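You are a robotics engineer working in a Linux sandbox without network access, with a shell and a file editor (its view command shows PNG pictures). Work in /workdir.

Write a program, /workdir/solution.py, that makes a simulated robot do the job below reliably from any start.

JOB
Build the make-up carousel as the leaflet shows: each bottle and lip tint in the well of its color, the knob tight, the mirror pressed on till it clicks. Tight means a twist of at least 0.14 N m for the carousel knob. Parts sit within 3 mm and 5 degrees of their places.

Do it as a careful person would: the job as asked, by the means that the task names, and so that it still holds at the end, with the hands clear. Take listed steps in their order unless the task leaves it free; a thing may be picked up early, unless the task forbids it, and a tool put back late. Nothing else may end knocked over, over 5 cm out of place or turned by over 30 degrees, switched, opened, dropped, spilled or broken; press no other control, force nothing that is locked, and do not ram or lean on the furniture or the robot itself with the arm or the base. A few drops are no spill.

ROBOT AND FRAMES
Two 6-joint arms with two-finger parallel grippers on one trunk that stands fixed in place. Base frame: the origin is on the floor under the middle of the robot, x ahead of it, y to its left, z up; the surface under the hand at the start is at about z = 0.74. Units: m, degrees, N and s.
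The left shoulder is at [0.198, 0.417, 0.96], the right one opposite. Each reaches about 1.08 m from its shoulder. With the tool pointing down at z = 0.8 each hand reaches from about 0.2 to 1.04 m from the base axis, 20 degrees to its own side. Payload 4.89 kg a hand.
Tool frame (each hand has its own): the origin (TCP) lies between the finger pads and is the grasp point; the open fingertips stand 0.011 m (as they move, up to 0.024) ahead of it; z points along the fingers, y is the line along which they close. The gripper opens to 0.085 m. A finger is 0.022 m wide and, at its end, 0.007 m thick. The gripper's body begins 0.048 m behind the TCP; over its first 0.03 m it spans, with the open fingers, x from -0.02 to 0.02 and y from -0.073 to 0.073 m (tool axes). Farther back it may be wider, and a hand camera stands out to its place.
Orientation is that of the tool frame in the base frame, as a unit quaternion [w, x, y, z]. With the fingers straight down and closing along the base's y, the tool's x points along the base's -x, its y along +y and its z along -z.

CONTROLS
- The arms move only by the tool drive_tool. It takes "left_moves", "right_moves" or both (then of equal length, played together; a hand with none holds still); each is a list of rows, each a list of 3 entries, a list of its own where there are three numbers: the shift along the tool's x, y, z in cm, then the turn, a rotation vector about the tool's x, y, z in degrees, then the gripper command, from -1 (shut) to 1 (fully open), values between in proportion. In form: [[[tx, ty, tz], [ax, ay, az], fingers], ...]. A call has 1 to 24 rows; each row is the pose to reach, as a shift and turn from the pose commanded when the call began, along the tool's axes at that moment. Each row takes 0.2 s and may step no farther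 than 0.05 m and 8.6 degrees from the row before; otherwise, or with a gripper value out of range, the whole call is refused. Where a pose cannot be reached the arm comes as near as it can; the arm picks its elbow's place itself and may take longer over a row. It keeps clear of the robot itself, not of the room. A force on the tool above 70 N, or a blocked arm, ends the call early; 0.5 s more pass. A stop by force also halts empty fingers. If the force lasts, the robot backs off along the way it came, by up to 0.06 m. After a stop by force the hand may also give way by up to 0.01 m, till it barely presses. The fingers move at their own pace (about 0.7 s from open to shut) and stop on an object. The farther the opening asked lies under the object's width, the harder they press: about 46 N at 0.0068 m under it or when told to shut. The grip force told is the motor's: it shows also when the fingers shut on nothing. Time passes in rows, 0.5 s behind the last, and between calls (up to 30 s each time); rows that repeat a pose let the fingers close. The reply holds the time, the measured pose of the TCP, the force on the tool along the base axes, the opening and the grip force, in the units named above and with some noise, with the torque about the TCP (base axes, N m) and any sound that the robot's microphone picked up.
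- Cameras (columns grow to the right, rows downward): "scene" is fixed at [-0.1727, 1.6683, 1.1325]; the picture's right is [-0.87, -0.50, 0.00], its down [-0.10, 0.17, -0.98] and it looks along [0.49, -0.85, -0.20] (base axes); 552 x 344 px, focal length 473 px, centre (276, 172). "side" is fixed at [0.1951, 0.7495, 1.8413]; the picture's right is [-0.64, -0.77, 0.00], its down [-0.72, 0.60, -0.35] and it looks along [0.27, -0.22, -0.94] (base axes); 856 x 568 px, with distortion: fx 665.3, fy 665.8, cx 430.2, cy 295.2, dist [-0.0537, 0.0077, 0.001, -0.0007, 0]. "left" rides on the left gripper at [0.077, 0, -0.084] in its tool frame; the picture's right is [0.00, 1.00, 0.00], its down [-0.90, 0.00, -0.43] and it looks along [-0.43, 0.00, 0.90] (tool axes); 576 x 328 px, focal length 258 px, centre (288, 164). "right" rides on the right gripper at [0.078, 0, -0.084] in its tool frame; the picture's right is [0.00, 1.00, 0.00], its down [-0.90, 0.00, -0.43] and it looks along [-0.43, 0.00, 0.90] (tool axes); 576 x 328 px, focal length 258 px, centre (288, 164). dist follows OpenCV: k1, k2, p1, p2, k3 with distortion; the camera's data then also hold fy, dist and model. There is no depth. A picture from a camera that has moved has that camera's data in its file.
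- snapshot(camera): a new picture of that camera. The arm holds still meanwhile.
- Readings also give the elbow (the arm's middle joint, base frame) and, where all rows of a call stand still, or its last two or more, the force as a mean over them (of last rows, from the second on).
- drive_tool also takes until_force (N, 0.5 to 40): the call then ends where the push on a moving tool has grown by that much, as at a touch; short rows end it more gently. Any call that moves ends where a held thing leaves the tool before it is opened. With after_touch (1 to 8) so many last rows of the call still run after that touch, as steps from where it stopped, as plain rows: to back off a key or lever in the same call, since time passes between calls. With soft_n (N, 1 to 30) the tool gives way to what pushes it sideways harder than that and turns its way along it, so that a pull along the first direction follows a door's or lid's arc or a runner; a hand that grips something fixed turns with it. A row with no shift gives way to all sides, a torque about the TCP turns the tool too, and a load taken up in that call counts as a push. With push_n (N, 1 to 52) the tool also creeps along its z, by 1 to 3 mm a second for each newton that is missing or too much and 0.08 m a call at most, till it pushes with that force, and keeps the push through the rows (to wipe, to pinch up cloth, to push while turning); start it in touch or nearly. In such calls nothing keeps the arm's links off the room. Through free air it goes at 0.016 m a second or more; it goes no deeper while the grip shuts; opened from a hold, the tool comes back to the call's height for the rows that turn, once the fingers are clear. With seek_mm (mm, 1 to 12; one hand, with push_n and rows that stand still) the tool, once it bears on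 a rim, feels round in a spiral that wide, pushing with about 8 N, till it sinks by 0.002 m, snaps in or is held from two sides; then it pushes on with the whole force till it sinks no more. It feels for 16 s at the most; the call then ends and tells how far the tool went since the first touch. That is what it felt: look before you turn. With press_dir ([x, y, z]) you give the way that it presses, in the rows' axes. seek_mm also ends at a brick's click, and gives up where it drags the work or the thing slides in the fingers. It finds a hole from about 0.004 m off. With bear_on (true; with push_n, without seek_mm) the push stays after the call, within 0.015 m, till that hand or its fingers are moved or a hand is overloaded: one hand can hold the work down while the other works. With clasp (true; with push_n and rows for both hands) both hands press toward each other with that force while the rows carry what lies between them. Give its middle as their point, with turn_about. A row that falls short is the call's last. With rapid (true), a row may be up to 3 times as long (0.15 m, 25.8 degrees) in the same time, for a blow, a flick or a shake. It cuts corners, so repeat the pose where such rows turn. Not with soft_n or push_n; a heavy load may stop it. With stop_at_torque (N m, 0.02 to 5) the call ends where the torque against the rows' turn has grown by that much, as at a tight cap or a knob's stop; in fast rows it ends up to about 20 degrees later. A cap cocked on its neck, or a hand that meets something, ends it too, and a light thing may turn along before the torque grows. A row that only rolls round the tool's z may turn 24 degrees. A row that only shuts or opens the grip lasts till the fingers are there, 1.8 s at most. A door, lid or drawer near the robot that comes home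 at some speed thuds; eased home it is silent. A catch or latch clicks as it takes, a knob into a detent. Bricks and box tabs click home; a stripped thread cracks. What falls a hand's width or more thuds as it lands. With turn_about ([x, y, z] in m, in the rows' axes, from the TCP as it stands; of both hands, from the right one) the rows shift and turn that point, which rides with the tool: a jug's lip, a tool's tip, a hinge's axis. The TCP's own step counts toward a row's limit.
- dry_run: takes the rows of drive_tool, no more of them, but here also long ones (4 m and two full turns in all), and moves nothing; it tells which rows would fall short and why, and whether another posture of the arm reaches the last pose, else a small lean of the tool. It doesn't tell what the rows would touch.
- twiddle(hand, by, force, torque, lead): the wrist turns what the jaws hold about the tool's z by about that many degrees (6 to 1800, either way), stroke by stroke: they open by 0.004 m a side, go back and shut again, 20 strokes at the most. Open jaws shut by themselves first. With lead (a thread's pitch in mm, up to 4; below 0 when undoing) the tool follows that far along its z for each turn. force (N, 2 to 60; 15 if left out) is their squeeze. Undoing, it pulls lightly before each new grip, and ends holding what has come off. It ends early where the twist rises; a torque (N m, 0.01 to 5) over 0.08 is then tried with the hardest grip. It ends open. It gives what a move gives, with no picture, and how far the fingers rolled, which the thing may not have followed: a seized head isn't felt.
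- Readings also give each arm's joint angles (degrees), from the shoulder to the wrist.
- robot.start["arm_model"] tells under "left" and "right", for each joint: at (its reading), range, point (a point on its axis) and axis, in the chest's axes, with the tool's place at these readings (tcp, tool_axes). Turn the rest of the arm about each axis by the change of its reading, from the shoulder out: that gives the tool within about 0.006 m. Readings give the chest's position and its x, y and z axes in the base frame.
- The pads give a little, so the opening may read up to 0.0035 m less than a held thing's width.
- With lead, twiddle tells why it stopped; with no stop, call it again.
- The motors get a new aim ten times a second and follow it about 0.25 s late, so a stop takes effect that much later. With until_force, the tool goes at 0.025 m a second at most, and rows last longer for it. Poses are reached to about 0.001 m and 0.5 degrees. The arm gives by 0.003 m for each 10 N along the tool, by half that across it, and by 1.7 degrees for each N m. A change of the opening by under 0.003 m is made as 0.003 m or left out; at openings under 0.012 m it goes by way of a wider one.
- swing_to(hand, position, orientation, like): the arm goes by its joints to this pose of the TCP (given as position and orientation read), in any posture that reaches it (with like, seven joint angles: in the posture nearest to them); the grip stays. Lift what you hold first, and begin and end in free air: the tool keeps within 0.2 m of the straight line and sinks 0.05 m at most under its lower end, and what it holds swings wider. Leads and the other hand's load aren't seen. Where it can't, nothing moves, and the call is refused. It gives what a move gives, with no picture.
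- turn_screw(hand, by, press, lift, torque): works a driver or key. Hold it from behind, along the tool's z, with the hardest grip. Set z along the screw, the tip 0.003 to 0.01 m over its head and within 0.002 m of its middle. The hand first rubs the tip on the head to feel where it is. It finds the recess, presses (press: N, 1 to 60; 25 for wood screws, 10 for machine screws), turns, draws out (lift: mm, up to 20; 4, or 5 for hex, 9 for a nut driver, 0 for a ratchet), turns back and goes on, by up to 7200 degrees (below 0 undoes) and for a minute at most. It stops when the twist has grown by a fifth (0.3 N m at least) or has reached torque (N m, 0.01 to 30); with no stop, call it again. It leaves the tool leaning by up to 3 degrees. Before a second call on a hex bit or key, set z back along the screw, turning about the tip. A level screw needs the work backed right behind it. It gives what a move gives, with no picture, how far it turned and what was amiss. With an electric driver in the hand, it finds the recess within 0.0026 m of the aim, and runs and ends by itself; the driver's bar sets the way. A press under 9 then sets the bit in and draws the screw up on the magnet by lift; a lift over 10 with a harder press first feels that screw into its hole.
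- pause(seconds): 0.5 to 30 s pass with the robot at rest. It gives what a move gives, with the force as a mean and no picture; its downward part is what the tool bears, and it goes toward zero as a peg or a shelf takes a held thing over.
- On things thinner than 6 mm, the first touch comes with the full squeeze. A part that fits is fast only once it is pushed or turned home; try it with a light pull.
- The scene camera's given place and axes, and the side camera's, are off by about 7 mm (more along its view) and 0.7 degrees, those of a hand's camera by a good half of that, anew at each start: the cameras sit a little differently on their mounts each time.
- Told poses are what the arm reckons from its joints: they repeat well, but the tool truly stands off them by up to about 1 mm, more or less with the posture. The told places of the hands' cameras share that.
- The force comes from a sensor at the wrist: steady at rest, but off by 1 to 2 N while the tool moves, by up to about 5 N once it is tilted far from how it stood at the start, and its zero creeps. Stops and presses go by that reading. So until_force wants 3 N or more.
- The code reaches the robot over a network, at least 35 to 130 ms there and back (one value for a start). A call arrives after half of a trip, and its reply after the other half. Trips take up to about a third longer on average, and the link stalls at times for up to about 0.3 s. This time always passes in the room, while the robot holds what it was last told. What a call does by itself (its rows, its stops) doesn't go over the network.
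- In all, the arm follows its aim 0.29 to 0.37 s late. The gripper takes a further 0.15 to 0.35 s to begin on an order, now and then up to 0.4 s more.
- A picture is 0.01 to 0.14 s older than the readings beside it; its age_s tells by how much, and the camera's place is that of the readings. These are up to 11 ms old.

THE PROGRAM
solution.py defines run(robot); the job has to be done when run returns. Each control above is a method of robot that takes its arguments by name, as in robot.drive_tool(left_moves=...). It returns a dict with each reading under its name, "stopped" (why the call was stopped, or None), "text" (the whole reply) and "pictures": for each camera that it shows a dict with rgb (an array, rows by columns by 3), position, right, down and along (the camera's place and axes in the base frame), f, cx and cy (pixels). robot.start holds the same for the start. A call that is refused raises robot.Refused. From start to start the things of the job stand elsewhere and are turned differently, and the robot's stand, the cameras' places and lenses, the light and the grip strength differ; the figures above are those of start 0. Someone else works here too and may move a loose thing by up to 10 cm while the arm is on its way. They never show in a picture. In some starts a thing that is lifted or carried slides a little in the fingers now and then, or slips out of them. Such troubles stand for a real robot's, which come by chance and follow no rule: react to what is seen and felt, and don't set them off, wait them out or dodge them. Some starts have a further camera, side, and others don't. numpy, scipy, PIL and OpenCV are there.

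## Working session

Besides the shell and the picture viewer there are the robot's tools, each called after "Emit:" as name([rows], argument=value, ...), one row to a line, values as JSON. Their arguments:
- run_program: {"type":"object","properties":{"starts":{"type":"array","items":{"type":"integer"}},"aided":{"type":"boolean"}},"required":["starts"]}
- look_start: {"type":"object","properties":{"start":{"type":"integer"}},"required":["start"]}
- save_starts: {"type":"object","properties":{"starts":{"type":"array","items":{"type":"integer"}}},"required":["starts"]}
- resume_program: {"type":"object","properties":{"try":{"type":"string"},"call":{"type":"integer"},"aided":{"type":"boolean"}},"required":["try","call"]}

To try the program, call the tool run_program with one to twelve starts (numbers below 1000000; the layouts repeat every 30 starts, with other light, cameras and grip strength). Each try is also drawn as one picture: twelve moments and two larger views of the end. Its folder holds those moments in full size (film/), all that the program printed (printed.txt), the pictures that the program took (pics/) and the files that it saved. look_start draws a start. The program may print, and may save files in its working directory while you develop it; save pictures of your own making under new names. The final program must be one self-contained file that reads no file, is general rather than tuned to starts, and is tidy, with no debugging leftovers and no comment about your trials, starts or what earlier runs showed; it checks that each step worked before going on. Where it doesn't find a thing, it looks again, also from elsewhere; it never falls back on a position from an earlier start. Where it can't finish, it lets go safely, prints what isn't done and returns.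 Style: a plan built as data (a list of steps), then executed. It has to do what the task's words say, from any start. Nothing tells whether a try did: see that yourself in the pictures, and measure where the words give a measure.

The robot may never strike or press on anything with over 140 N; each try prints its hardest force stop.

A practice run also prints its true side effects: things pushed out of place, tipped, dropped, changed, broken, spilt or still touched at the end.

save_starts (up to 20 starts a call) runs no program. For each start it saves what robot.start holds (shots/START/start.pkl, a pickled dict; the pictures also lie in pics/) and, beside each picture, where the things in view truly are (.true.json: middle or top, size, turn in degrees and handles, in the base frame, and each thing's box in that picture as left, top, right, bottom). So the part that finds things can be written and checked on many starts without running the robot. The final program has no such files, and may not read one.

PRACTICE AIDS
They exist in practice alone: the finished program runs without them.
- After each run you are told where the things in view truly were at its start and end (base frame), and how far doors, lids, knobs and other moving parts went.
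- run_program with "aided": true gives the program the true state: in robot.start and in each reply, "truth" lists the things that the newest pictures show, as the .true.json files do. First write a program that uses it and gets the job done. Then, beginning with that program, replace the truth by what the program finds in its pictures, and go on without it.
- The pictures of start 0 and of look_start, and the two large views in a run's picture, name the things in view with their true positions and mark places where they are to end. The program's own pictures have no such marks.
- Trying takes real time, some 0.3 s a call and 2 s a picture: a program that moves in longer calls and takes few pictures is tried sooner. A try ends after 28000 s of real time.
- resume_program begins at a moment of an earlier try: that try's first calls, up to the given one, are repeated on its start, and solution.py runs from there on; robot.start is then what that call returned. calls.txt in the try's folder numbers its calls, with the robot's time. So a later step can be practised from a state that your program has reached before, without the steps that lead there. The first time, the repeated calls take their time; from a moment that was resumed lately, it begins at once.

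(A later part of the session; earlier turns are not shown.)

```bash
cd /workdir; cat src/h_search.py
```

```text
# ---------------------------------------------------------------------------
# Finding the tray and the parts in pictures
# ---------------------------------------------------------------------------

SEARCH_PITCH = 3 * MM
TRAY_BORDER = 5.5 * MM
FOUND, SURE = 0.48, 0.68
# About how high over a large part's underside a thing that has fallen onto it comes to lie.
DECK_LEVELS = {"foot": 22 * MM, "large tier": 12 * MM, "small tier": 12 * MM}


def painted(views, points, paint):
    """The mean over the views of a paint at these points, and how many views show each."""
    total, count = np.zeros((2, *points.shape[:-1]))
    for view in views:
        pixels = view.project(points)
        shown = view.contains(pixels) & (sample(view.uncovered(), pixels) > 0.99)
        total += shown * sample(view.paint(paint), pixels)
        count += shown
    return total / np.maximum(count, 1), count


def largest_patch(mask, least):
    labels, count = ndimage.label(ndimage.binary_opening(mask, iterations=3))
    sizes = np.bincount(labels.ravel())[1:]
    return labels == sizes.argmax() + 1 if count and sizes.max() > least else None


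def find_tray(views, level):
    """The tray's frame (y away from the robot) and half sizes, and whether all of it was seen."""
    pitch = 0.003
    grid = level_grid(Pose([0.7, 0.0, level], turn(z=20)), (0.8, 1.2), pitch)
    purple, seen = painted(views, grid, "tray")
    region = largest_patch(purple > 0.45, 0.01 / pitch ** 2)
    if region is None:
        return None
    centre, size, angle = cv2.minAreaRect(grid[region][:, :2].astype(np.float32))
    if size[0] < size[1]:
        size, angle = size[::-1], angle + 90
    if toward(angle + 90)[:2] @ centre < 0:
        angle += 180
    tray, half = Pose([*centre, level], turn(z=angle)), np.array(size) / 2 + TRAY_BORDER
    around = (np.abs((tray.inverse @ grid)[..., :2]) < half + 0.02).all(-1)
    return tray, half, (seen[around] > 0).mean() > 0.95


def find_leaflet(scene, views):
    """The ends of the leaflet's lower edge; if it isn't seen, all the room behind the tray."""
    pitch, (half_length, half_depth) = 0.003, scene.tray_half
    behind = scene.tray @ Pose([0.0, half_depth + 0.14, -TRAY_THICKNESS])
    grid = level_grid(behind, (half_length + 0.1, 0.13), pitch)
    white = ndimage.binary_closing(painted(views, grid, "steel")[0] > 0.55, iterations=3)
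    region = largest_patch(white, 0.008 / pitch ** 2)
    if region is not None:
        hull = cv2.convexHull((behind.inverse @ grid[region])[:, :2].astype(np.float32))
        corners = np.pad(cv2.approxPolyDP(hull, 0.008, True)[:, 0], ((0, 0), (0, 1)))
        left, right = max(zip(corners, np.roll(corners, -1, 0)), key=lambda side: side[1][0] - side[0][0])
        if right[0] - left[0] > 0.3:
            return behind @ np.array([left + 0.02 * unit(left - right), right + 0.02 * unit(right - left)])
    return behind @ np.array([[-half_length, -0.12, 0.0], [half_length, -0.12, 0.0]])


@functools.cache
def probes(kind, up):
    """Points just inside the part, which show their piece's paint from above, and just outside, which don't."""
    shape, groups, eye = SHAPES[kind], {}, np.multiply(up, 10.0)
    solids = Solids((Pose(), shape.pieces))
    for piece in shape.pieces:
        if piece.paint:
            skin = piece.pose.inverse @ surface_points([piece], 5 * MM)
            inside = piece.pose @ (skin * np.maximum(1 - 2 * MM / piece.half, 0.0))
            inside = inside[[bool(solids.pieces[index].paint) for index in solids.cast(eye, inside - eye)[1]]]
            outside = piece.pose @ (skin * (1 + 5 * MM / piece.half))
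            outside = outside[solids.distance(outside) > 3 * MM]
            groups.setdefault((piece.paint, 1.0), []).extend(inside)
            groups.setdefault((piece.paint, -0.5), []).extend(outside)
    chance = np.random.default_rng(0)
    return {key: chance.permutation(points)[:40] for key, points in groups.items() if points}


class PaintVolume:
    """How strongly the views agree on a paint at each place over the table, or over a large part."""

    def __init__(self, scene, views, known, region=None, deck=None):
        self.scene, self.views, self.layers = scene, views, {}
        self.masks = [view.uncovered([thing for thing in known if not (deck and thing.kind in LARGE_PARTS)])
                      for view in views]
        if deck:
            centre = deck.pose.p + UP * DECK_LEVELS[deck.kind]
            self.grid = level_grid(Pose(centre, scene.tray.R), [deck.shape.radius + 0.015] * 2, SEARCH_PITCH)
            self.on_table = np.linalg.norm(self.grid - centre, axis=-1) < deck.shape.radius + 0.015
            return
        centre, half = region or (scene.tray.p, scene.tray_half + (0.14, 0.12))
        self.grid = level_grid(Pose(centre, scene.tray.R), half, SEARCH_PITCH)
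        self.grid[..., 2] = scene.ground(self.grid)
        table = sum(painted(views, self.grid, paint)[0] for paint in ("tray", "wood")) > 0.6
        self.on_table = ndimage.binary_fill_holes(
            ndimage.distance_transform_edt(~ndimage.binary_opening(table, iterations=3)) < 9)
        if scene.leaflet.n:
            self.on_table &= KDTree(scene.leaflet.data[:, :2]).query(self.grid[..., :2])[0] > 0.012

    def layer(self, paint, index):
        if (paint, index) not in self.layers:
            points = (self.grid + UP * index * SEARCH_PITCH).astype(np.float32)
            total, count = np.zeros((2, *points.shape[:2]), np.float32)
            for view, mask in zip(self.views, self.masks):
                pixels = view.project(points).astype(np.float32)
                shown = cv2.remap(mask, pixels, None, cv2.INTER_NEAREST) > 0
                total += shown * sample(view.paint(paint), pixels)
                count += shown
            self.layers[paint, index] = np.pad((total / (count + 0.3)) ** 1.3, 40)
        return self.layers[paint, index]

    def match(self, kind, stance):
        """For each place of the grid, how well the part in that stance explains the paints."""
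        (rows, columns), groups = self.grid.shape[:2], probes(kind, tuple(stance.R[2].round(2)))
        merits = {paint: np.zeros((rows, columns), np.float32) for paint, _ in groups}
        for (paint, sign), points in groups.items():
            cells = np.round((stance @ points) / SEARCH_PITCH).astype(int)
            cells = cells[(cells[:, 2] >= 0) & (cells[:, 2] < 26)] + (40, 40, 0)
            for x, y, z in cells:
                merits[paint] += self.layer(paint, z)[y:y + rows, x:x + columns] * np.float32(sign / len(cells))
        floors = [np.maximum(merit, 0) + (0.01 if paint in BOTTLES + TINTS else 0.1) for paint, merit in merits.items()]
        return np.prod(floors, 0) ** (1 / len(floors)) * self.on_table

    def seeds(self, kind, stance, count):
        """The likeliest places of the part in one stance, each with its poses for all turns."""
        shape, paints = SHAPES[kind], {piece.paint for piece in SHAPES[kind].pieces}
        self.layers = {key: layer for key, layer in self.layers.items() if key[0] in paints}
        period = shape.symmetry if stance.tilt < 1 else 180 if shape.flips and stance.tilt > 89 else 360
        stances = [Pose(R=turn(z=yaw)) @ stance for yaw in np.arange(0, max(period, 1), 10)]
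        merits = np.array([self.match(kind, each).astype(np.float16) for each in stances])
        best = merits.max(0).astype(np.float32)
        peaks = np.argwhere((best == ndimage.maximum_filter(best, 7)) & (best > max(0.12, 0.4 * best.max())))
        for y, x in sorted(peaks, key=lambda peak: -best[tuple(peak)])[:count]:
            top, left = max(0, y - 4), max(0, x - 4)
            near = merits[:, top:y + 5, left:x + 5]
            spots = [np.unravel_index(each.argmax(), each.shape) for each in near]
            order = np.argsort(-near.max((1, 2)))[:36 if shape.shiny else 4]
            yield [Pose(self.grid[top + spots[k][0], left + spots[k][1]], self.scene.tray.R) @ stances[k]
                   for k in order]


def agreement(thing, views, others, shifts=np.zeros((1, 3))):
    """How well the pictures bear out the thing's edges and paints, from 0 to 1, for each shift."""
    around = [other.placed for other in others if other is not thing]
    solids = Solids(thing.placed)
    (support, spill), paints = np.zeros((2, 2, len(shifts))), collections.defaultdict(float)
    for view in views:
        edges = outline(view, thing, around, 3.0 if len(shifts) == 1 else 4.5)
        if len(edges.points) < 8 or edges.share < 0.25:
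            continue
        moves = view.project(thing.middle + shifts) - view.project(thing.middle)
        support += view.edge_support(edges, moves)
        inner = view.pixels_around(thing, 12)
        pixels = np.vstack([inner, edges.pixels + 2.5 * edges.normals, edges.pixels - 2.5 * edges.normals])
        depth, index = solids.cast(view.camera.p, view.rays(pixels))
        shown = depth < in_the_way(view, thing, around).cast(view.camera.p, view.rays(pixels), MM)[0]
        hit, count = np.isfinite(depth)[len(inner):], len(edges.pixels)
        spilt = ~hit & np.roll(hit, count)
        names = np.array([piece.paint for piece in solids.pieces])[index]
        for name in set(names[shown]) - {""}:
            paints[name] += tally(view.paint(name), pixels[shown & (names == name)], moves)
            beside = pixels[len(inner):][spilt & (np.roll(names[len(inner):], count) == name)]
            spill += tally(view.paint(name), beside, moves)
    if not paints:
        return np.zeros(len(shifts))
    sums, counts = np.swapaxes(list(paints.values()), 0, 1)
    colour = np.minimum(np.average(sums / counts, 0, counts ** 0.5) / 0.7, 1.0) * (1 - 0.6 * spill[0] / (spill[1] + 1))
    return (support[0] / support[1]) ** 0.7 * colour ** 0.5


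def by_score(thing):
    return thing.score


def shift_grid(reach, pitch, heights):
    ticks = np.arange(-reach, reach + pitch / 2, pitch)
    return np.stack(np.meshgrid(ticks, ticks, heights), -1).reshape(-1, 3) * MM


def shifted(thing, views, others, shifts):
    scores = agreement(thing, views, others, shifts)
    return Thing(thing.kind, thing.pose.moved(shifts[scores.argmax()]), scores.max())


def fitted(thing, views, others):
    thing = Thing(thing.kind, thing.pose)
    fit([thing], [resting_tie(thing, views)], views, others, reaches=(2.5, 2, 2, 1.5))
    thing.score = agreement(thing, views, others)[0]
    return thing


def wobbles(thing):
    """The thing turned a little about those of its axes about which it can be, and would look, different."""
    tipped = thing.pose.tilt > 2 or thing.shape.symmetry == 360
    axes = thing.pose.R.T[[tipped or thing.kind == "divider", tipped, thing.shape.symmetry > 0]]
    return [Thing(thing.kind, thing.pose.turned(turn(*axis * angle), thing.middle))
            for axis in axes for angle in (-12, -8, -4, 4, 8, 12)]


def best_of(kind, poses, views, others):
    """The thing that fits the views best, starting from about these poses."""
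    deep = len(views) > 2
    coarse = shift_grid(7.5, 1.5, np.arange(-8, 9, 4) if deep else [0])
    fine = shift_grid(4.5, 0.75, np.arange(-6, 7, 1.5) if deep else [0])
    near = shift_grid(3, 1, np.arange(-6, 7, 2) if deep else [0])
    trials = sorted((shifted(Thing(kind, pose), views, others, coarse) for pose in poses), key=by_score)[-3:]
    if trials[-1].score < 0.25:
        return trials[-1]
    best = max((fitted(thing, views, others) for thing in trials), key=by_score)
    for _ in range(4):
        turned = [shifted(thing, views, others, near) for thing in wobbles(best) if 0.3 < best.score < SURE]
        other = max([shifted(best, views, others, fine), *turned], key=by_score)
        if other not in turned and best.pose.gap(other.pose)[0] < 0.8 * MM:
            break
        other = fitted(other, views, others)
        if other.score < best.score + 0.005:
            break
        best = other
    return best


def likeliest(kind, poses, views, others):
    return max((Thing(kind, pose, agreement(Thing(kind, pose), views, others)[0]) for pose in poses), key=by_score)


def best_spin(thing, views, others, spins):
    """The thing as the views show it to be turned about its axis, if it is a tier or the mirror."""
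    spins = spins if thing.shape.symmetry == 360 else [0]
    return likeliest(thing.kind, [thing.pose @ Pose(R=turn(z=spin)) for spin in spins], views, others)


def overlap(a, b):
    """Whether two things take up much of the same room."""
    small, large = sorted((a, b), key=lambda thing: thing.shape.extent)
    if np.linalg.norm(a.middle - b.middle) > a.shape.extent + b.shape.extent:
        return False
    return (Solids(large.placed).distance(small.pose @ small.shape.cloud[::3]) < 1.5 * MM).mean() > 0.25


def resting_tie(thing, views):
    """A resting part's freedom in a fit: several views may also tell its height and a lean."""
    if thing.pose.tilt < 2:
        upright = Pose(thing.pose.p, turn_onto(thing.pose.axis, UP) @ thing.pose.R)
        return Tie(upright, (6, 6, 3 if len(views) > 2 else 0.7), (0.05, 0.05, 10), Pose(thing.middle))
    if len(views) > 2:
        return Tie(thing.pose, (6, 6, 3), (5, 5, 10), Pose(thing.middle))
    return Tie(thing.pose, (6, 6, 0.7), (0.3, 0.3, 10), Pose(thing.middle))


def search(scene, views, kinds, known, region=None, least=FOUND, deck=None):
    """The things of these kinds that the views show beside the known ones, and their stands."""
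    volume, found = PaintVolume(scene, views, known, region, deck), []
    candidates = {kind: [] for kind in kinds}
    for kind, things in candidates.items():
        forms = [f"{kind} on {STANDS[kind][0]}", kind] if kind in STANDS and not deck else [kind]
        for form, stance in [(form, stance) for form in forms for stance in SHAPES[form].stances()]:
            for poses in volume.seeds(form, stance, kinds.count(kind) + 3):
                if sum(thing.score > SURE for thing in things) >= kinds.count(kind):
                    break
                if not any(overlap(Thing(form, poses[0]), other) for other in known):
                    things.append(best_of(form, poses, views, known))
    wanted = list(kinds)
    ranked = sorted(((kind, thing) for kind, things in candidates.items() for thing in things),
                    key=lambda pair: -pair[1].score - 0.05 * (pair[0] != pair[1].kind))
    for kind, thing in ranked:
        if kind in wanted and thing.score > 0.7 * least and not any(overlap(thing, other) for other in found):
            wanted.remove(kind)
            found.append(thing)
    for index, thing in enumerate(found if len(found) > 1 else []):
        found[index] = best_of(thing.kind, [thing.pose], views, known + found[:index] + found[index + 1:])
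    return [part for thing in found if thing.score > least for part in off_stand(thing)]


def off_stand(thing):
    kind, _, stand = thing.kind.partition(" on ")
    if not stand:
        return [thing]
    return [Thing(kind, thing.pose @ Pose(UP * STANDS[kind][1]), thing.score), Thing(stand, thing.pose)]
```

```bash
cd /workdir; cat src/i_grasp.py
```

```text
# ---------------------------------------------------------------------------
# Choosing how to take a part so that it can also be put in its place
# ---------------------------------------------------------------------------

ALL_ROUND = range(0, 360, 15)
HOVER = 0.06
LEAST_ROOM, AMPLE_ROOM = 1.2 * MM, 8 * MM
# The gap beside each open finger, and what it costs.
GAPS = {6 * MM: 0.0, 3 * MM: 4.0}
SIGHT_LINE = Solids((Pose(CAMERA_ON_TOOL.p, turn_onto(UP, -CAMERA_ON_TOOL.p)), [cylinder(1, 0, 75)]))


@dataclass(frozen=True)
class Hold:
    """Where the pads may press on a part: the line of contact in its frame and its width there (mm).

    twist turns the hold about that line, in degrees.
    """
    width: float
    start: tuple
    end: tuple
    headings: tuple = ALL_ROUND
    cost: float = 0.0
    twist: float = 0.0


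def band(width, low, high, headings=ALL_ROUND, cost=0.0):
    return Hold(width, (0, 0, low), (0, 0, high), headings, cost)


def across(width, half_thickness, level, cost=0.0, twist=0.0):
    """A hold on two opposite edges of a plate."""
    return Hold(width, (0, -half_thickness, level), (0, half_thickness, level), (90, 270), cost, twist)


HOLDS = {
    "bearing": [band(47.6, 0, 8.6)],
    "large tier": [band(25.2, 14, 33.6)],
    "divider": [band(4, 20, 50, (0, 180)), band(56, 15, 40, (90, 270), 35.0), across(56, 2, 36, 45.0)],
    "spacer": [band(25.4, 14, 45.9)],
    "small tier": [band(25.6, 14, 37.7)],
    "washer": [band(25.6, -2, 1.5), band(25.6, 0.5, 4, cost=40.0)],
    "knob": [band(29.8, 0, 15.7)],
    "mirror": [across(2 * MIRROR_RADIUS, 2.5, MIRROR_CENTRE, 0.5 * abs(twist), twist) for twist in range(-60, 61, 20)]
              + [band(21.4, 0, 12.2, (90, 270), 30.0)],
    **{f"{colour} bottle": [band(15.7, 35, 61.3)] for colour in BOTTLES},
    **{f"{colour} tint": [band(18, 30, 65.4)] for colour in TINTS},
}


@dataclass(frozen=True, eq=False)
class Grasp:
    """A way to hold a part: the tool's pose in the part's frame."""
    tool: Pose
    width: float
    cost: float


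@functools.cache
def grasps_of(hold):
    """The grasps of a hold at heading zero; the less of the pads bears, the more one costs."""
    line = np.linspace(hold.start, hold.end, 40) * MM
    length, tip = math.dist(hold.start, hold.end), tip_reach(hold.width * MM)
    anchors = np.linspace(hold.start, hold.end, int(length / 3.5) + 2) * MM
    back = Pose(R=turn(z=-hold.headings[0]))
    back = back @ Pose().turned(turn(*unit(line[-1] - line[0]) * hold.twist), line[0])
    grasps = []
    slants = [(lean, bite) for lean in np.arange(-135, 136, 7.5)
              for bite in ((0, 1.2, 2.5) if length < 6 else (0,) if abs(lean) < 55 else (0, 5))]
    for (lean, bite), aside, anchor in itertools.product(slants, (0, -4.5, 4.5, -8.5, 8.5), anchors):
        tool = Pose(anchor, tool_axes(hold.headings[0], lean)) @ Pose([-aside * MM, 0, bite * MM - tip])
        on_pad = tool.inverse @ line
        margin = np.minimum(11 * MM - np.abs(on_pad[:, 0]), tip - on_pad[:, 2])
        contact = length * np.clip(margin / (2 * MM), 0, 1).mean()
        if contact > 0.45 * min(length, 17.0):
            cost = hold.cost + 35 * max(0.0, 1 - contact / min(length, 24.0)) + 0.25 * abs(aside)
            grasps.append(Grasp(back @ tool, hold.width * MM, cost))
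    return grasps


@functools.cache
def gripper_solids(opening):
    return Solids((Pose(), gripper_pieces(opening)))


@functools.cache
def gripper_core(opening):
    """Points well inside the gripper."""
    shrunk = [replace(piece, half=piece.half - 3 * MM) for piece in gripper_pieces(opening)]
    points = np.vstack([surface_points([piece], 0.015) for piece in shrunk])
    return points[points[:, 2] > -0.13]


def both_ways_up(thing):
    over = thing.pose.turned(thing.pose.R @ turn(x=180) @ thing.pose.R.T, thing.middle)
    return [thing.pose, over][:1 + thing.shape.flips]


@dataclass
class Landing:
    """A pose in which a part may be let go, the height of the way down to it, and what it costs:
    as it is, and turned about the part's axis."""
    pose: Pose
    rise: float
    cost: float = 0.0
    spin_cost: float = 0.0


@dataclass
class Transfer:
    """How a part that stands at source gets to its goal, and how wide the fingers open at either end."""
    hand: Hand
    grasp: Grasp
    source: Pose
    goal: Pose
    opening: float
    release: float
    cost: float


class Access:
    """What it costs to come straight down to a part in one pose, for each grasp of a hold and each heading.

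    The costs are rough at first; settle adds what the room round the gripper costs.
    """
    CELL, CELLS = 3 * MM, 160

    def __init__(self, planner, hold, part, rise, wanted):
        self.planner, self.hand, self.scene = planner, planner.hand, planner.hand.scene
        self.part, self.rise, self.width = part, rise, hold.width * MM
        self.cloud = part @ planner.thing.shape.cloud
        sunk = -self.scene.height_over_ground(self.cloud)
        self.sunk = sunk if sunk > -2 * MM else 0.0
        spins = Pose.stack([Pose(R=turn(z=heading)) for heading in hold.headings])
        self.tools = part @ spins @ Pose.stack([grasp.tool for grasp in grasps_of(hold)])[:, None]
        lean = np.degrees(np.arccos(np.clip(-self.tools.axis[..., 2], -1, 1)))
        self.costs = np.where((lean < 76) & wanted[:, None], 0.06 * lean + 0.002 * lean ** 2, np.inf)
        self.openings = np.zeros(self.costs.shape)
        for cost_of in (self.arm_cost, self.ground_cost, self.skyline_cost):
            places = np.argwhere(np.isfinite(self.costs))
            for first in range(0, len(places), 500):
                some = tuple(places[first:first + 500].T)
                self.costs[some] += cost_of(self.tools[some])

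    def arm_cost(self, tools):
        costs = np.maximum(self.hand.effort(tools), self.hand.effort(tools.raised(self.rise)))
        return np.where(self.hand.shuns(tools), np.inf, costs)

    def ground_cost(self, tools):
        corners = tools.raised(self.sunk) @ gripper_solids(self.width).corners
        return np.where((corners[..., 2] - self.scene.ground(corners)).min(1) > 0.4 * MM, 0.0, np.inf)

    def cells(self, points):
        index = np.round((points - self.part.p)[..., :2] / self.CELL).astype(int) + self.CELLS // 2
        return tuple(np.moveaxis(np.clip(index, 0, self.CELLS), -1, 0))

    def skyline(self):
        """The height of the highest thing over each place round the part."""
        points, heights = np.vstack([self.planner.obstacles, self.cloud]), np.zeros([self.CELLS + 1] * 2)
        np.maximum.at(heights, self.cells(points), points[:, 2])
        return np.pad(heights[1:-1, 1:-1], 1)

    def skyline_cost(self, tools):
        core = tools @ gripper_core(self.width + 2 * min(GAPS))
        return np.where((core[..., 2] > self.skyline[self.cells(core)]).all(1), 0.0, np.inf)

    def settle(self, *index):
        """Makes one cost exact, and tells whether it was rough till now."""
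        if self.openings[index]:
            return False
        tool, options = self.tools[index], [(np.inf, FULL_OPENING)]
        if self.scene.is_above_ground(gripper_solids(self.width), tool.raised(self.sunk)):
            for gap, cost in GAPS.items():
                opening = self.width + 2 * gap
                if cost < min(options)[0] and all(
                        clearance(gripper_solids(opening), tool.raised(height), self.cloud, 0.003) > 2 * MM
                        for height in (0.0, 0.01, 0.02)):
                    options.append((cost + self.planner.room_cost(tool, self.width, opening, self.rise), opening))
        cost, self.openings[index] = min(options)
        self.costs[index] += cost
        return True


class Planner:
    """Plans for one hand and one thing, as if the things in without were gone."""

    def __init__(self, hand, thing, without=()):
        self.hand, self.thing, self.scene = hand, thing, hand.scene
        self.obstacles = self.scene.obstacles([thing, *without])
        self.strays = [other for other in self.scene.loose() if other not in (thing, *without) and other.kind != "foot"]

    def room_cost(self, tool, width, opening, rise):
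        solids = gripper_solids(opening)
        hull = tool @ solids.corners
        low, high = hull.min(0) - AMPLE_ROOM, hull.max(0) + AMPLE_ROOM + UP * rise
        near = self.obstacles[((self.obstacles > low) & (self.obstacles < high)).all(1)]
        room = clearance(gripper_solids(width), tool, near, AMPLE_ROOM)
        for height in np.arange(0, min(rise, near[:, 2].max(initial=0.0) - low[2]), 0.008):
            if room >= LEAST_ROOM:
                room = min(room, clearance(solids, tool.raised(height), near, AMPLE_ROOM))
        if room < LEAST_ROOM:
            return np.inf
        return 20 * (1 - room / AMPLE_ROOM) ** 2 + 8 * (clearance(SIGHT_LINE, tool, near, 0.004) < 0.003)

    def is_clear(self, landing):
        """Whether no loose part stands where this one is to come down."""
        solids = Solids((Pose(), self.thing.shape.pieces))
        return all(clearance(solids, landing.pose.raised(height), other.pose @ other.shape.cloud) > 2 * MM
                   for other in self.strays for height in np.arange(0, 0.05, 0.004)
                   if flat_distance(other.middle, landing.pose.p) < other.shape.extent + self.thing.shape.extent)

    def sources(self):
        return [(hold, Access(self, hold, pose, HOVER, np.ones(len(grasps_of(hold)), bool)))
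                for hold in HOLDS[self.thing.kind] for pose in both_ways_up(self.thing)]

    def choices(self, landings, suits):
        """Each grasp that may serve at both ends, behind the least that it can cost."""
        for landing, (hold, start) in itertools.product(filter(self.is_clear, landings), self.sources):
            grasps = grasps_of(hold)
            wanted = np.isfinite(start.costs.min(1)) & [suits(grasp) for grasp in grasps]
            if wanted.any():
                end = Access(self, hold, landing.pose, landing.rise, wanted)
                spin_costs = np.where(np.eye(len(hold.headings)), 0.0, landing.spin_cost) + landing.cost
                for index in np.flatnonzero(np.isfinite(end.costs.min(1))):
                    extra = spin_costs + grasps[index].cost
                    yield (start.costs[index, :, None] + end.costs[index] + extra).min(), index, hold, start, end, extra

    def transfer(self, landings, suits=lambda grasp: True):
        """The best way to take the thing and let it go at one of the landings, or None."""
        best, limit, checks = None, 1000.0, 0
        for least, index, hold, start, end, extra in sorted(self.choices(landings, suits), key=lambda choice: choice[0]):
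            while least < limit and checks < (400 if best else 2000):
                costs = start.costs[index, :, None] + end.costs[index] + extra
                least, (first, last) = costs.min(), np.unravel_index(costs.argmin(), costs.shape)
                if least < limit and (start.settle(index, first) or end.settle(index, last)):
                    checks += 1
                elif least < limit:
                    grasp = replace(grasps_of(hold)[index], tool=start.part.inverse @ start.tools[index, first])
                    best = Transfer(self.hand, grasp, start.part, end.tools[index, last] @ grasp.tool.inverse,
                                    start.openings[index, first], end.openings[index, last], least)
                    limit = least - 1.0
        return best

    def push(self, pose, opening, rise):
        """The tool's best pose with its fingertips on the middle of the thing's top, or None."""
        top, options = pose @ (UP * self.thing.shape.height), []
        for heading, lean in itertools.product(ALL_ROUND, (0, 20, -20, 38, 46, -46)):
            tool = Pose(top, tool_axes(heading, lean)) @ Pose([-np.sign(lean) * 11 * MM, 0, -tip_reach(opening)])
            cost = 0.2 * abs(lean) + max(self.hand.effort(tool), self.hand.effort(tool.raised(rise)))
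            if cost < np.inf and not self.hand.shuns(tool) and self.scene.is_above_ground(gripper_solids(opening), tool):
                options.append((cost + self.room_cost(tool.raised(2 * MM), opening, opening, rise), tool))
        cost, tool = min(options, key=lambda option: option[0], default=(np.inf, None))
        return tool if cost < np.inf else None

    def rests(self):
        """Poses in which the thing can be left on the tray, the most upright first, each with its landings."""
        shape = self.thing.shape
        spots = list(self.scene.free_spots(self.thing, self.hand.arm.base, 2))
        for stance, spot in itertools.product(shape.stances(), spots):
            if stance.tilt < 1:
                yaws = range(0, 180, 45) if shape.symmetry == 180 else [0]
                rights_itself = shape.height < 2.2 * shape.radius and not shape.symmetry
                tipped = [Pose(spot, turn(*toward(way) * 25)) for way in range(0, 360, 90) if rights_itself]
                yield ([Landing(Pose(spot, turn(z=yaw)), HOVER) for yaw in yaws]
                       + [Landing(self.scene.on_ground(shape, pose), HOVER, 25.0) for pose in tipped])
            elif stance.tilt > 80:
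                for yaw in range(0, 360, 45):
                    yield [Landing(Pose(spot, turn(z=yaw)) @ stance, HOVER)]
```

```bash
cd /workdir; cat src/j_look.py
```

```text
# ---------------------------------------------------------------------------
# Looking over the table
# ---------------------------------------------------------------------------

FIXTURES = ["cup"] * 4 + ["peg"]
GONE, SEEN, DOUBTFUL = 0.2, 0.4, 0.58
NEAR_SPINS, ALL_SPINS = range(-12, 13, 2), range(0, 360, 3)

# A load's freedom in a fit: in mm along and in degrees about the pads' level axis, their line of closing, and up.
CENTRED, SWUNG, SLID = ((0.1, 1, 0.2), (0.1, 0.1, 2)), ((1, 1, 0.2), (1, 5, 2)), ((1, 1, 1), (0.1, 1, 2))

# Places ahead of the robot at which to look for the tray.
TABLE_LOOKS = [(0.55, 0.45), (0.55, 0.0), (0.5, 0.8), (0.55, -0.3), (0.85, 0.3)]
# Looks at the tray: where, in shares of its half sizes, from how far, and the tool's lean.
TRAY_LOOKS = ([(x, -0.12, 0.35, -20) for x in (0.82, 0.27, -0.27, -0.82)]
              + [(x, -0.38, 0.33, 0) for x in (-0.55, 0.0, 0.55, 1.0)])
BORDER_LOOKS = ([(x, 0.8, 0.3, -20) for x in (1.1, 0.55, 0.0, -0.55, -1.1)]
                + [(x, -1.0, 0.3, -25) for x in (-1.1, -0.55, 0.0, 0.55, 1.1)])
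# Looks at one place: the change of heading, the tool's lean and the distance.
CALIBRATION_LOOKS = [(0, -20, 0.32), (0, 25, 0.19), (70, 15, 0.2), (0, -20, 0.19), (-70, 15, 0.2), (-100, -10, 0.24)]
CLOSE_LOOKS = [(65, 10, 0.19), (0, -20, 0.19), (-65, 10, 0.19)]
AREA_LOOKS = [(70, -5, 0.3), (0, -20, 0.3), (-70, -5, 0.3)]


class Lookout:
    """Keeps the scene true to what the hands' cameras show."""

    def __init__(self, scene, hands):
        self.scene, self.hands = scene, hands
        self.last_seen = {}
        self.doubts = collections.Counter()
        self.carousel_in_doubt = False

    def looks_at(self, hand, target, looks):
        outward = bearing_of(target - hand.arm.base)
        views = [hand.view(target, distance, outward + side, lean) for side, lean, distance in looks]
        return [view for view in views if view]

    def looks_over_tray(self, hand, looks):
        tray, half = self.scene.tray, self.scene.tray_half
        views = [hand.view(tray @ np.array([x * half[0], y * half[1], 0.0]), distance, bearing_of(tray.R[:, 1]), lean)
                 for x, y, distance, lean in looks]
        return [view for view in views if view]

    def lay_out(self, views):
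        """Puts the tray and the leaflet into the scene and tells whether the whole tray was seen."""
        found = find_tray(views, self.scene.level)
        if found:
            self.scene.set_tray(*found[:2])
            self.scene.set_leaflet(*find_leaflet(self.scene, views))
        return bool(found) and found[2]

    def survey(self):
        scene, hand, wide = self.scene, self.hands[0], []
        for x, y in TABLE_LOOKS:
            wide += filter(None, [hand.view(np.array([x, y, scene.level]), 0.56, 0, -20)])
            if len(wide) > 1 and self.lay_out(wide):
                break
            if len(wide) == 2 and scene.tray_half.any():
                wide += self.looks_over_tray(hand, [(0.5, 0, 0.56, -20), (-0.5, 0, 0.56, -20)])
                if self.lay_out(wide):
                    break
        if not scene.tray_half.any():
            raise Setback("the tray is nowhere to be seen")
        views = self.looks_over_tray(hand, TRAY_LOOKS)
        scene.things = search(scene, views, LARGE_PARTS, [], least=0.2)
        if not scene.things:
            raise Setback("neither the foot nor a tier is on the tray")
        self.fit_mount(scene.things, views, search=8)
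        views += self.calibration_views(hand)
        self.fit_mount(scene.things, views, search=14)
        self.lay_out(wide + views)
        for kinds in (["divider"] * 4, None, FIXTURES):
            scene.things += search(scene, views, kinds or scene.missing(), scene.things)
        self.fit_mount([thing for thing in scene.loose() if not thing.shape.shiny], views)
        hand.camera.calibrated = True
        if scene.missing():
            self.sweep(hand, BORDER_LOOKS, views)

    def calibration_views(self, hand):
        large = [thing for thing in self.scene.things if thing.kind in LARGE_PARTS]
        target = min(large, key=lambda thing: abs(flat_distance(thing.pose.p, hand.arm.base) - 0.6))
        return self.looks_at(hand, target.pose.p + UP * 0.012, CALIBRATION_LOOKS)

    def fit_mount(self, things, views, search=0):
        """Fits the things and the way the camera sits on the hand together."""
        ties = [Tie(thing.pose, (8, 8, 1), (0.1, 0.1, 8)) for thing in things]
        fit(things, ties, views, self.scene.besides(*things), search, mount_tie=Tie(Pose(), [4] * 3, [0.5] * 3))

    def calibrate(self, hand):
        if not hand.camera.calibrated:
            views = self.calibration_views(hand)
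            poses = [(thing, thing.pose) for thing in self.scene.things]
            self.fit_mount([thing for thing in self.scene.things if thing.kind in LARGE_PARTS], views, search=14)
            self.fit_mount([thing for thing in self.scene.things if thing.kind in KIT and not thing.shape.shiny], views)
            for thing, pose in poses:
                thing.pose = pose
            hand.camera.calibrated = True

    def sweep(self, hand, looks, earlier=()):
        self.take_stock([*earlier, *self.looks_over_tray(hand, looks)])

    def take_stock(self, views, region=None):
        """Strikes off what is gone, and looks for what is missing: on the table, then on the large parts."""
        scene = self.scene
        self.audit(views)
        for deck in [None] + [thing for thing in scene.things if thing.kind in LARGE_PARTS]:
            if scene.missing() and views and (deck is None or len(self.showing(views, deck, 0.2)) > 1):
                scene.things += search(scene, views, scene.missing(), scene.things, region, FOUND, deck)

    def nearest_hand(self, point):
        """The hand that sees best there; one with a calibrated camera if it is near enough."""
        return min(self.hands, key=lambda hand: max(flat_distance(point, hand.arm.base), 0.6)
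                   + 0.45 * (not hand.camera.calibrated))

    def lose(self, thing, place=None):
        self.scene.things.remove(thing)
        self.last_seen[thing.kind] = thing.middle if place is None else place

    def showing(self, views, thing, share):
        """The views in which more than that share of the thing's edges should be seen."""
        return [view for view in views if outline(
            view, thing, [other.placed for other in self.scene.besides(thing, view.load)], 6.0).share > share]

    def audit(self, views, spared=None):
        """Strikes off the loose parts that the views show to be gone, and tells which."""
        gone = []
        for thing in self.scene.loose():
            if thing is not spared and thing.kind != "foot" and self.doubts[thing.kind] < 2:
                showing, others = self.showing(views, thing, 0.6), self.scene.besides(thing)
                if showing and shifted(thing, showing, others, shift_grid(3, 1.5, [0])).score < GONE:
                    self.doubts[thing.kind] += 1
                    self.lose(thing)
                    gone.append(thing)
        return gone

    def look_around(self, place):
        """Brings all that lies round a place up to date."""
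        place = np.append(place[:2], self.scene.level)
        hand = self.nearest_hand(place)
        self.calibrate(hand)
        self.take_stock(self.looks_at(hand, place, AREA_LOOKS), (place, (0.2, 0.2)))

    def find(self, kind):
        """Looks for lost parts where they were last seen, and for this kind also over the tray and all round it."""
        scene = self.scene
        if self.carousel_in_doubt:
            self.find_carousel()
        while self.last_seen:
            lost, place = self.last_seen.popitem()
            if lost in scene.missing():
                self.look_around(place)
        for looks in (TRAY_LOOKS, BORDER_LOOKS):
            if not scene.loose(kind):
                self.sweep(self.hands[0], looks)
        if not scene.loose(kind):
            raise Setback(f"the {kind} is nowhere to be seen")

    def inspect(self, thing):
        """Finds out from close by just how a thing lies."""
        hand = self.nearest_hand(thing.middle)
        self.calibrate(hand)
        views = self.looks_at(hand, thing.middle, CLOSE_LOOKS)
        others = self.scene.besides(thing)
        best = best_of(thing.kind, [thing.pose], views, others)
        if views and best.score < SURE:
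            rivals = search(self.scene, views, [thing.kind], others, (thing.middle, (0.03, 0.03)), SEEN)
            best = max([best, *rivals[:1]], key=by_score)
        if views:
            self.accept(thing, best)

    def confirm(self, thing, views):
        """Corrects a resting thing's place by fresh views."""
        self.accept(thing, best_of(thing.kind, [thing.pose], views, self.scene.besides(thing)))

    def accept(self, thing, seen):
        if seen.score < SEEN:
            self.lose(thing)
            raise Setback(f"the {thing.kind} is no longer where it was")
        thing.pose, thing.score = seen.pose, seen.score

    def find_on_seat(self, hand, thing, drop):
        """A part that was let go that high over its seat, as pictures show it: from here, and in doubt from close by."""
        seen = self.find_below(thing, drop, [hand.look(), *hand.look_from_both_sides(thing)])
        if seen.score < FOUND or thing.pose.raised(-drop).gap(seen.pose)[0] > SEATED:
            seen = self.find_below(thing, drop, self.looks_at(hand, thing.middle - UP * drop / 2, CLOSE_LOOKS)) or seen
        return seen

    def find_below(self, thing, drop, views):
        if not views:
            return None
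        others, deck = self.scene.besides(thing), self.scene.top_deck()
        if deck is not thing:
            self.follow_host(deck, views)
        poses = [thing.pose.raised(height - drop) for height in np.arange(0, drop + 0.012, 0.016)]
        poses.append(best_spin(Thing(thing.kind, poses[0]), views[-1:], others, ALL_SPINS).pose)
        return best_of(thing.kind, poses, views, others)

    def find_off_seat(self, thing, seen, was_felt_home):
        """Looks for a part that does not show on its seat; one that was felt there and is nowhere else counts as seated."""
        if seen.score > SEEN:
            thing.host, thing.pose = None, seen.pose
        else:
            self.lose(thing)
            self.look_around(self.last_seen.pop(thing.kind))
            if was_felt_home and thing.kind in self.scene.missing():
                self.scene.things.append(thing)
                return
        raise Setback(f"the {thing.kind} is not on its seat")

    def doubt_carousel(self):
        """Has the carousel looked for before the next attempt, unless it has twice turned out to be in its place."""
        self.carousel_in_doubt = self.doubts["foot"] < 2
        return self.carousel_in_doubt

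    def find_carousel(self):
        scene, deck = self.scene, self.scene.top_deck()
        hand = self.nearest_hand(deck.pose.p)
        views, others = self.looks_at(hand, deck.pose.p, AREA_LOOKS), scene.besides(*scene.carousel())
        turned = [Thing(deck.kind, deck.pose @ Pose(R=turn(z=spin))) for spin in range(0, int(deck.shape.symmetry) or 1, 10)]
        seen = max((shifted(each, views, others, shift_grid(120, 4, [0])) for each in turned), key=by_score)
        seen = best_of(deck.kind, [seen.pose], views, others)
        self.doubts["foot"] += deck.pose.gap(seen.pose)[0] < 0.01
        if seen.score < SEEN:
            raise Setback("the carousel is nowhere to be seen")
        scene.relocate(deck, seen.pose)
        self.carousel_in_doubt = False

    def follow_host(self, host, views, load=None):
        """Corrects the place of a part of the carousel, and with it that of the others."""
        others = self.scene.besides(host, load)
        seen = best_spin(host, views[-2:], others, NEAR_SPINS)
        if seen.score < SURE:
            seen = best_spin(seen, views[-1:], others, ALL_SPINS)
        upright = Pose(seen.pose.p, turn_onto(seen.pose.axis, UP) @ seen.pose.R)
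        fit([seen], [Tie(upright, (2, 2, 0.5), (0.05, 0.05, 10))], views, others, search=6)
        seen.score = agreement(seen, views, others)[0]
        if seen.score > SEEN:
            self.scene.relocate(host, seen.pose)
        return seen.score

    def follow_load(self, hand, view, trust=1.3):
        """Corrects the load's place in the fingers: as they have centred it, which is trusted more, or as it has
        swung or slid."""
        load, others, level = hand.load, self.scene.besides(hand.load), turn(z=heading_of(hand.pose.R))
        pads = Pose(hand.pose.p, turn_onto(level[:, 1], hand.pose.R[:, 1]) @ level)
        held = best_spin(load, [view], others, NEAR_SPINS).pose
        guesses, trials = [(held, CENTRED, 3, trust), (held, SWUNG, 10, 1.0)], []
        if hand.slides():
            guesses.append((likeliest(load.kind, map(held.moved, hand.slides()), [view], others).pose, SLID, 3, 0.95))
        for pose, freedom, reach, weight in guesses:
            seen = Thing(load.kind, pose)
            fit([seen], [Tie(pose, *freedom, pads)], [view], others, search=reach)
            seen.score = agreement(seen, [view], others)[0]
            trials.append((seen.score * weight, seen))
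        seen = max(trials, key=lambda trial: trial[0])[1]
        hand.grip, load.pose = hand.pose.inverse @ seen.pose, seen.pose
        return seen.score
```

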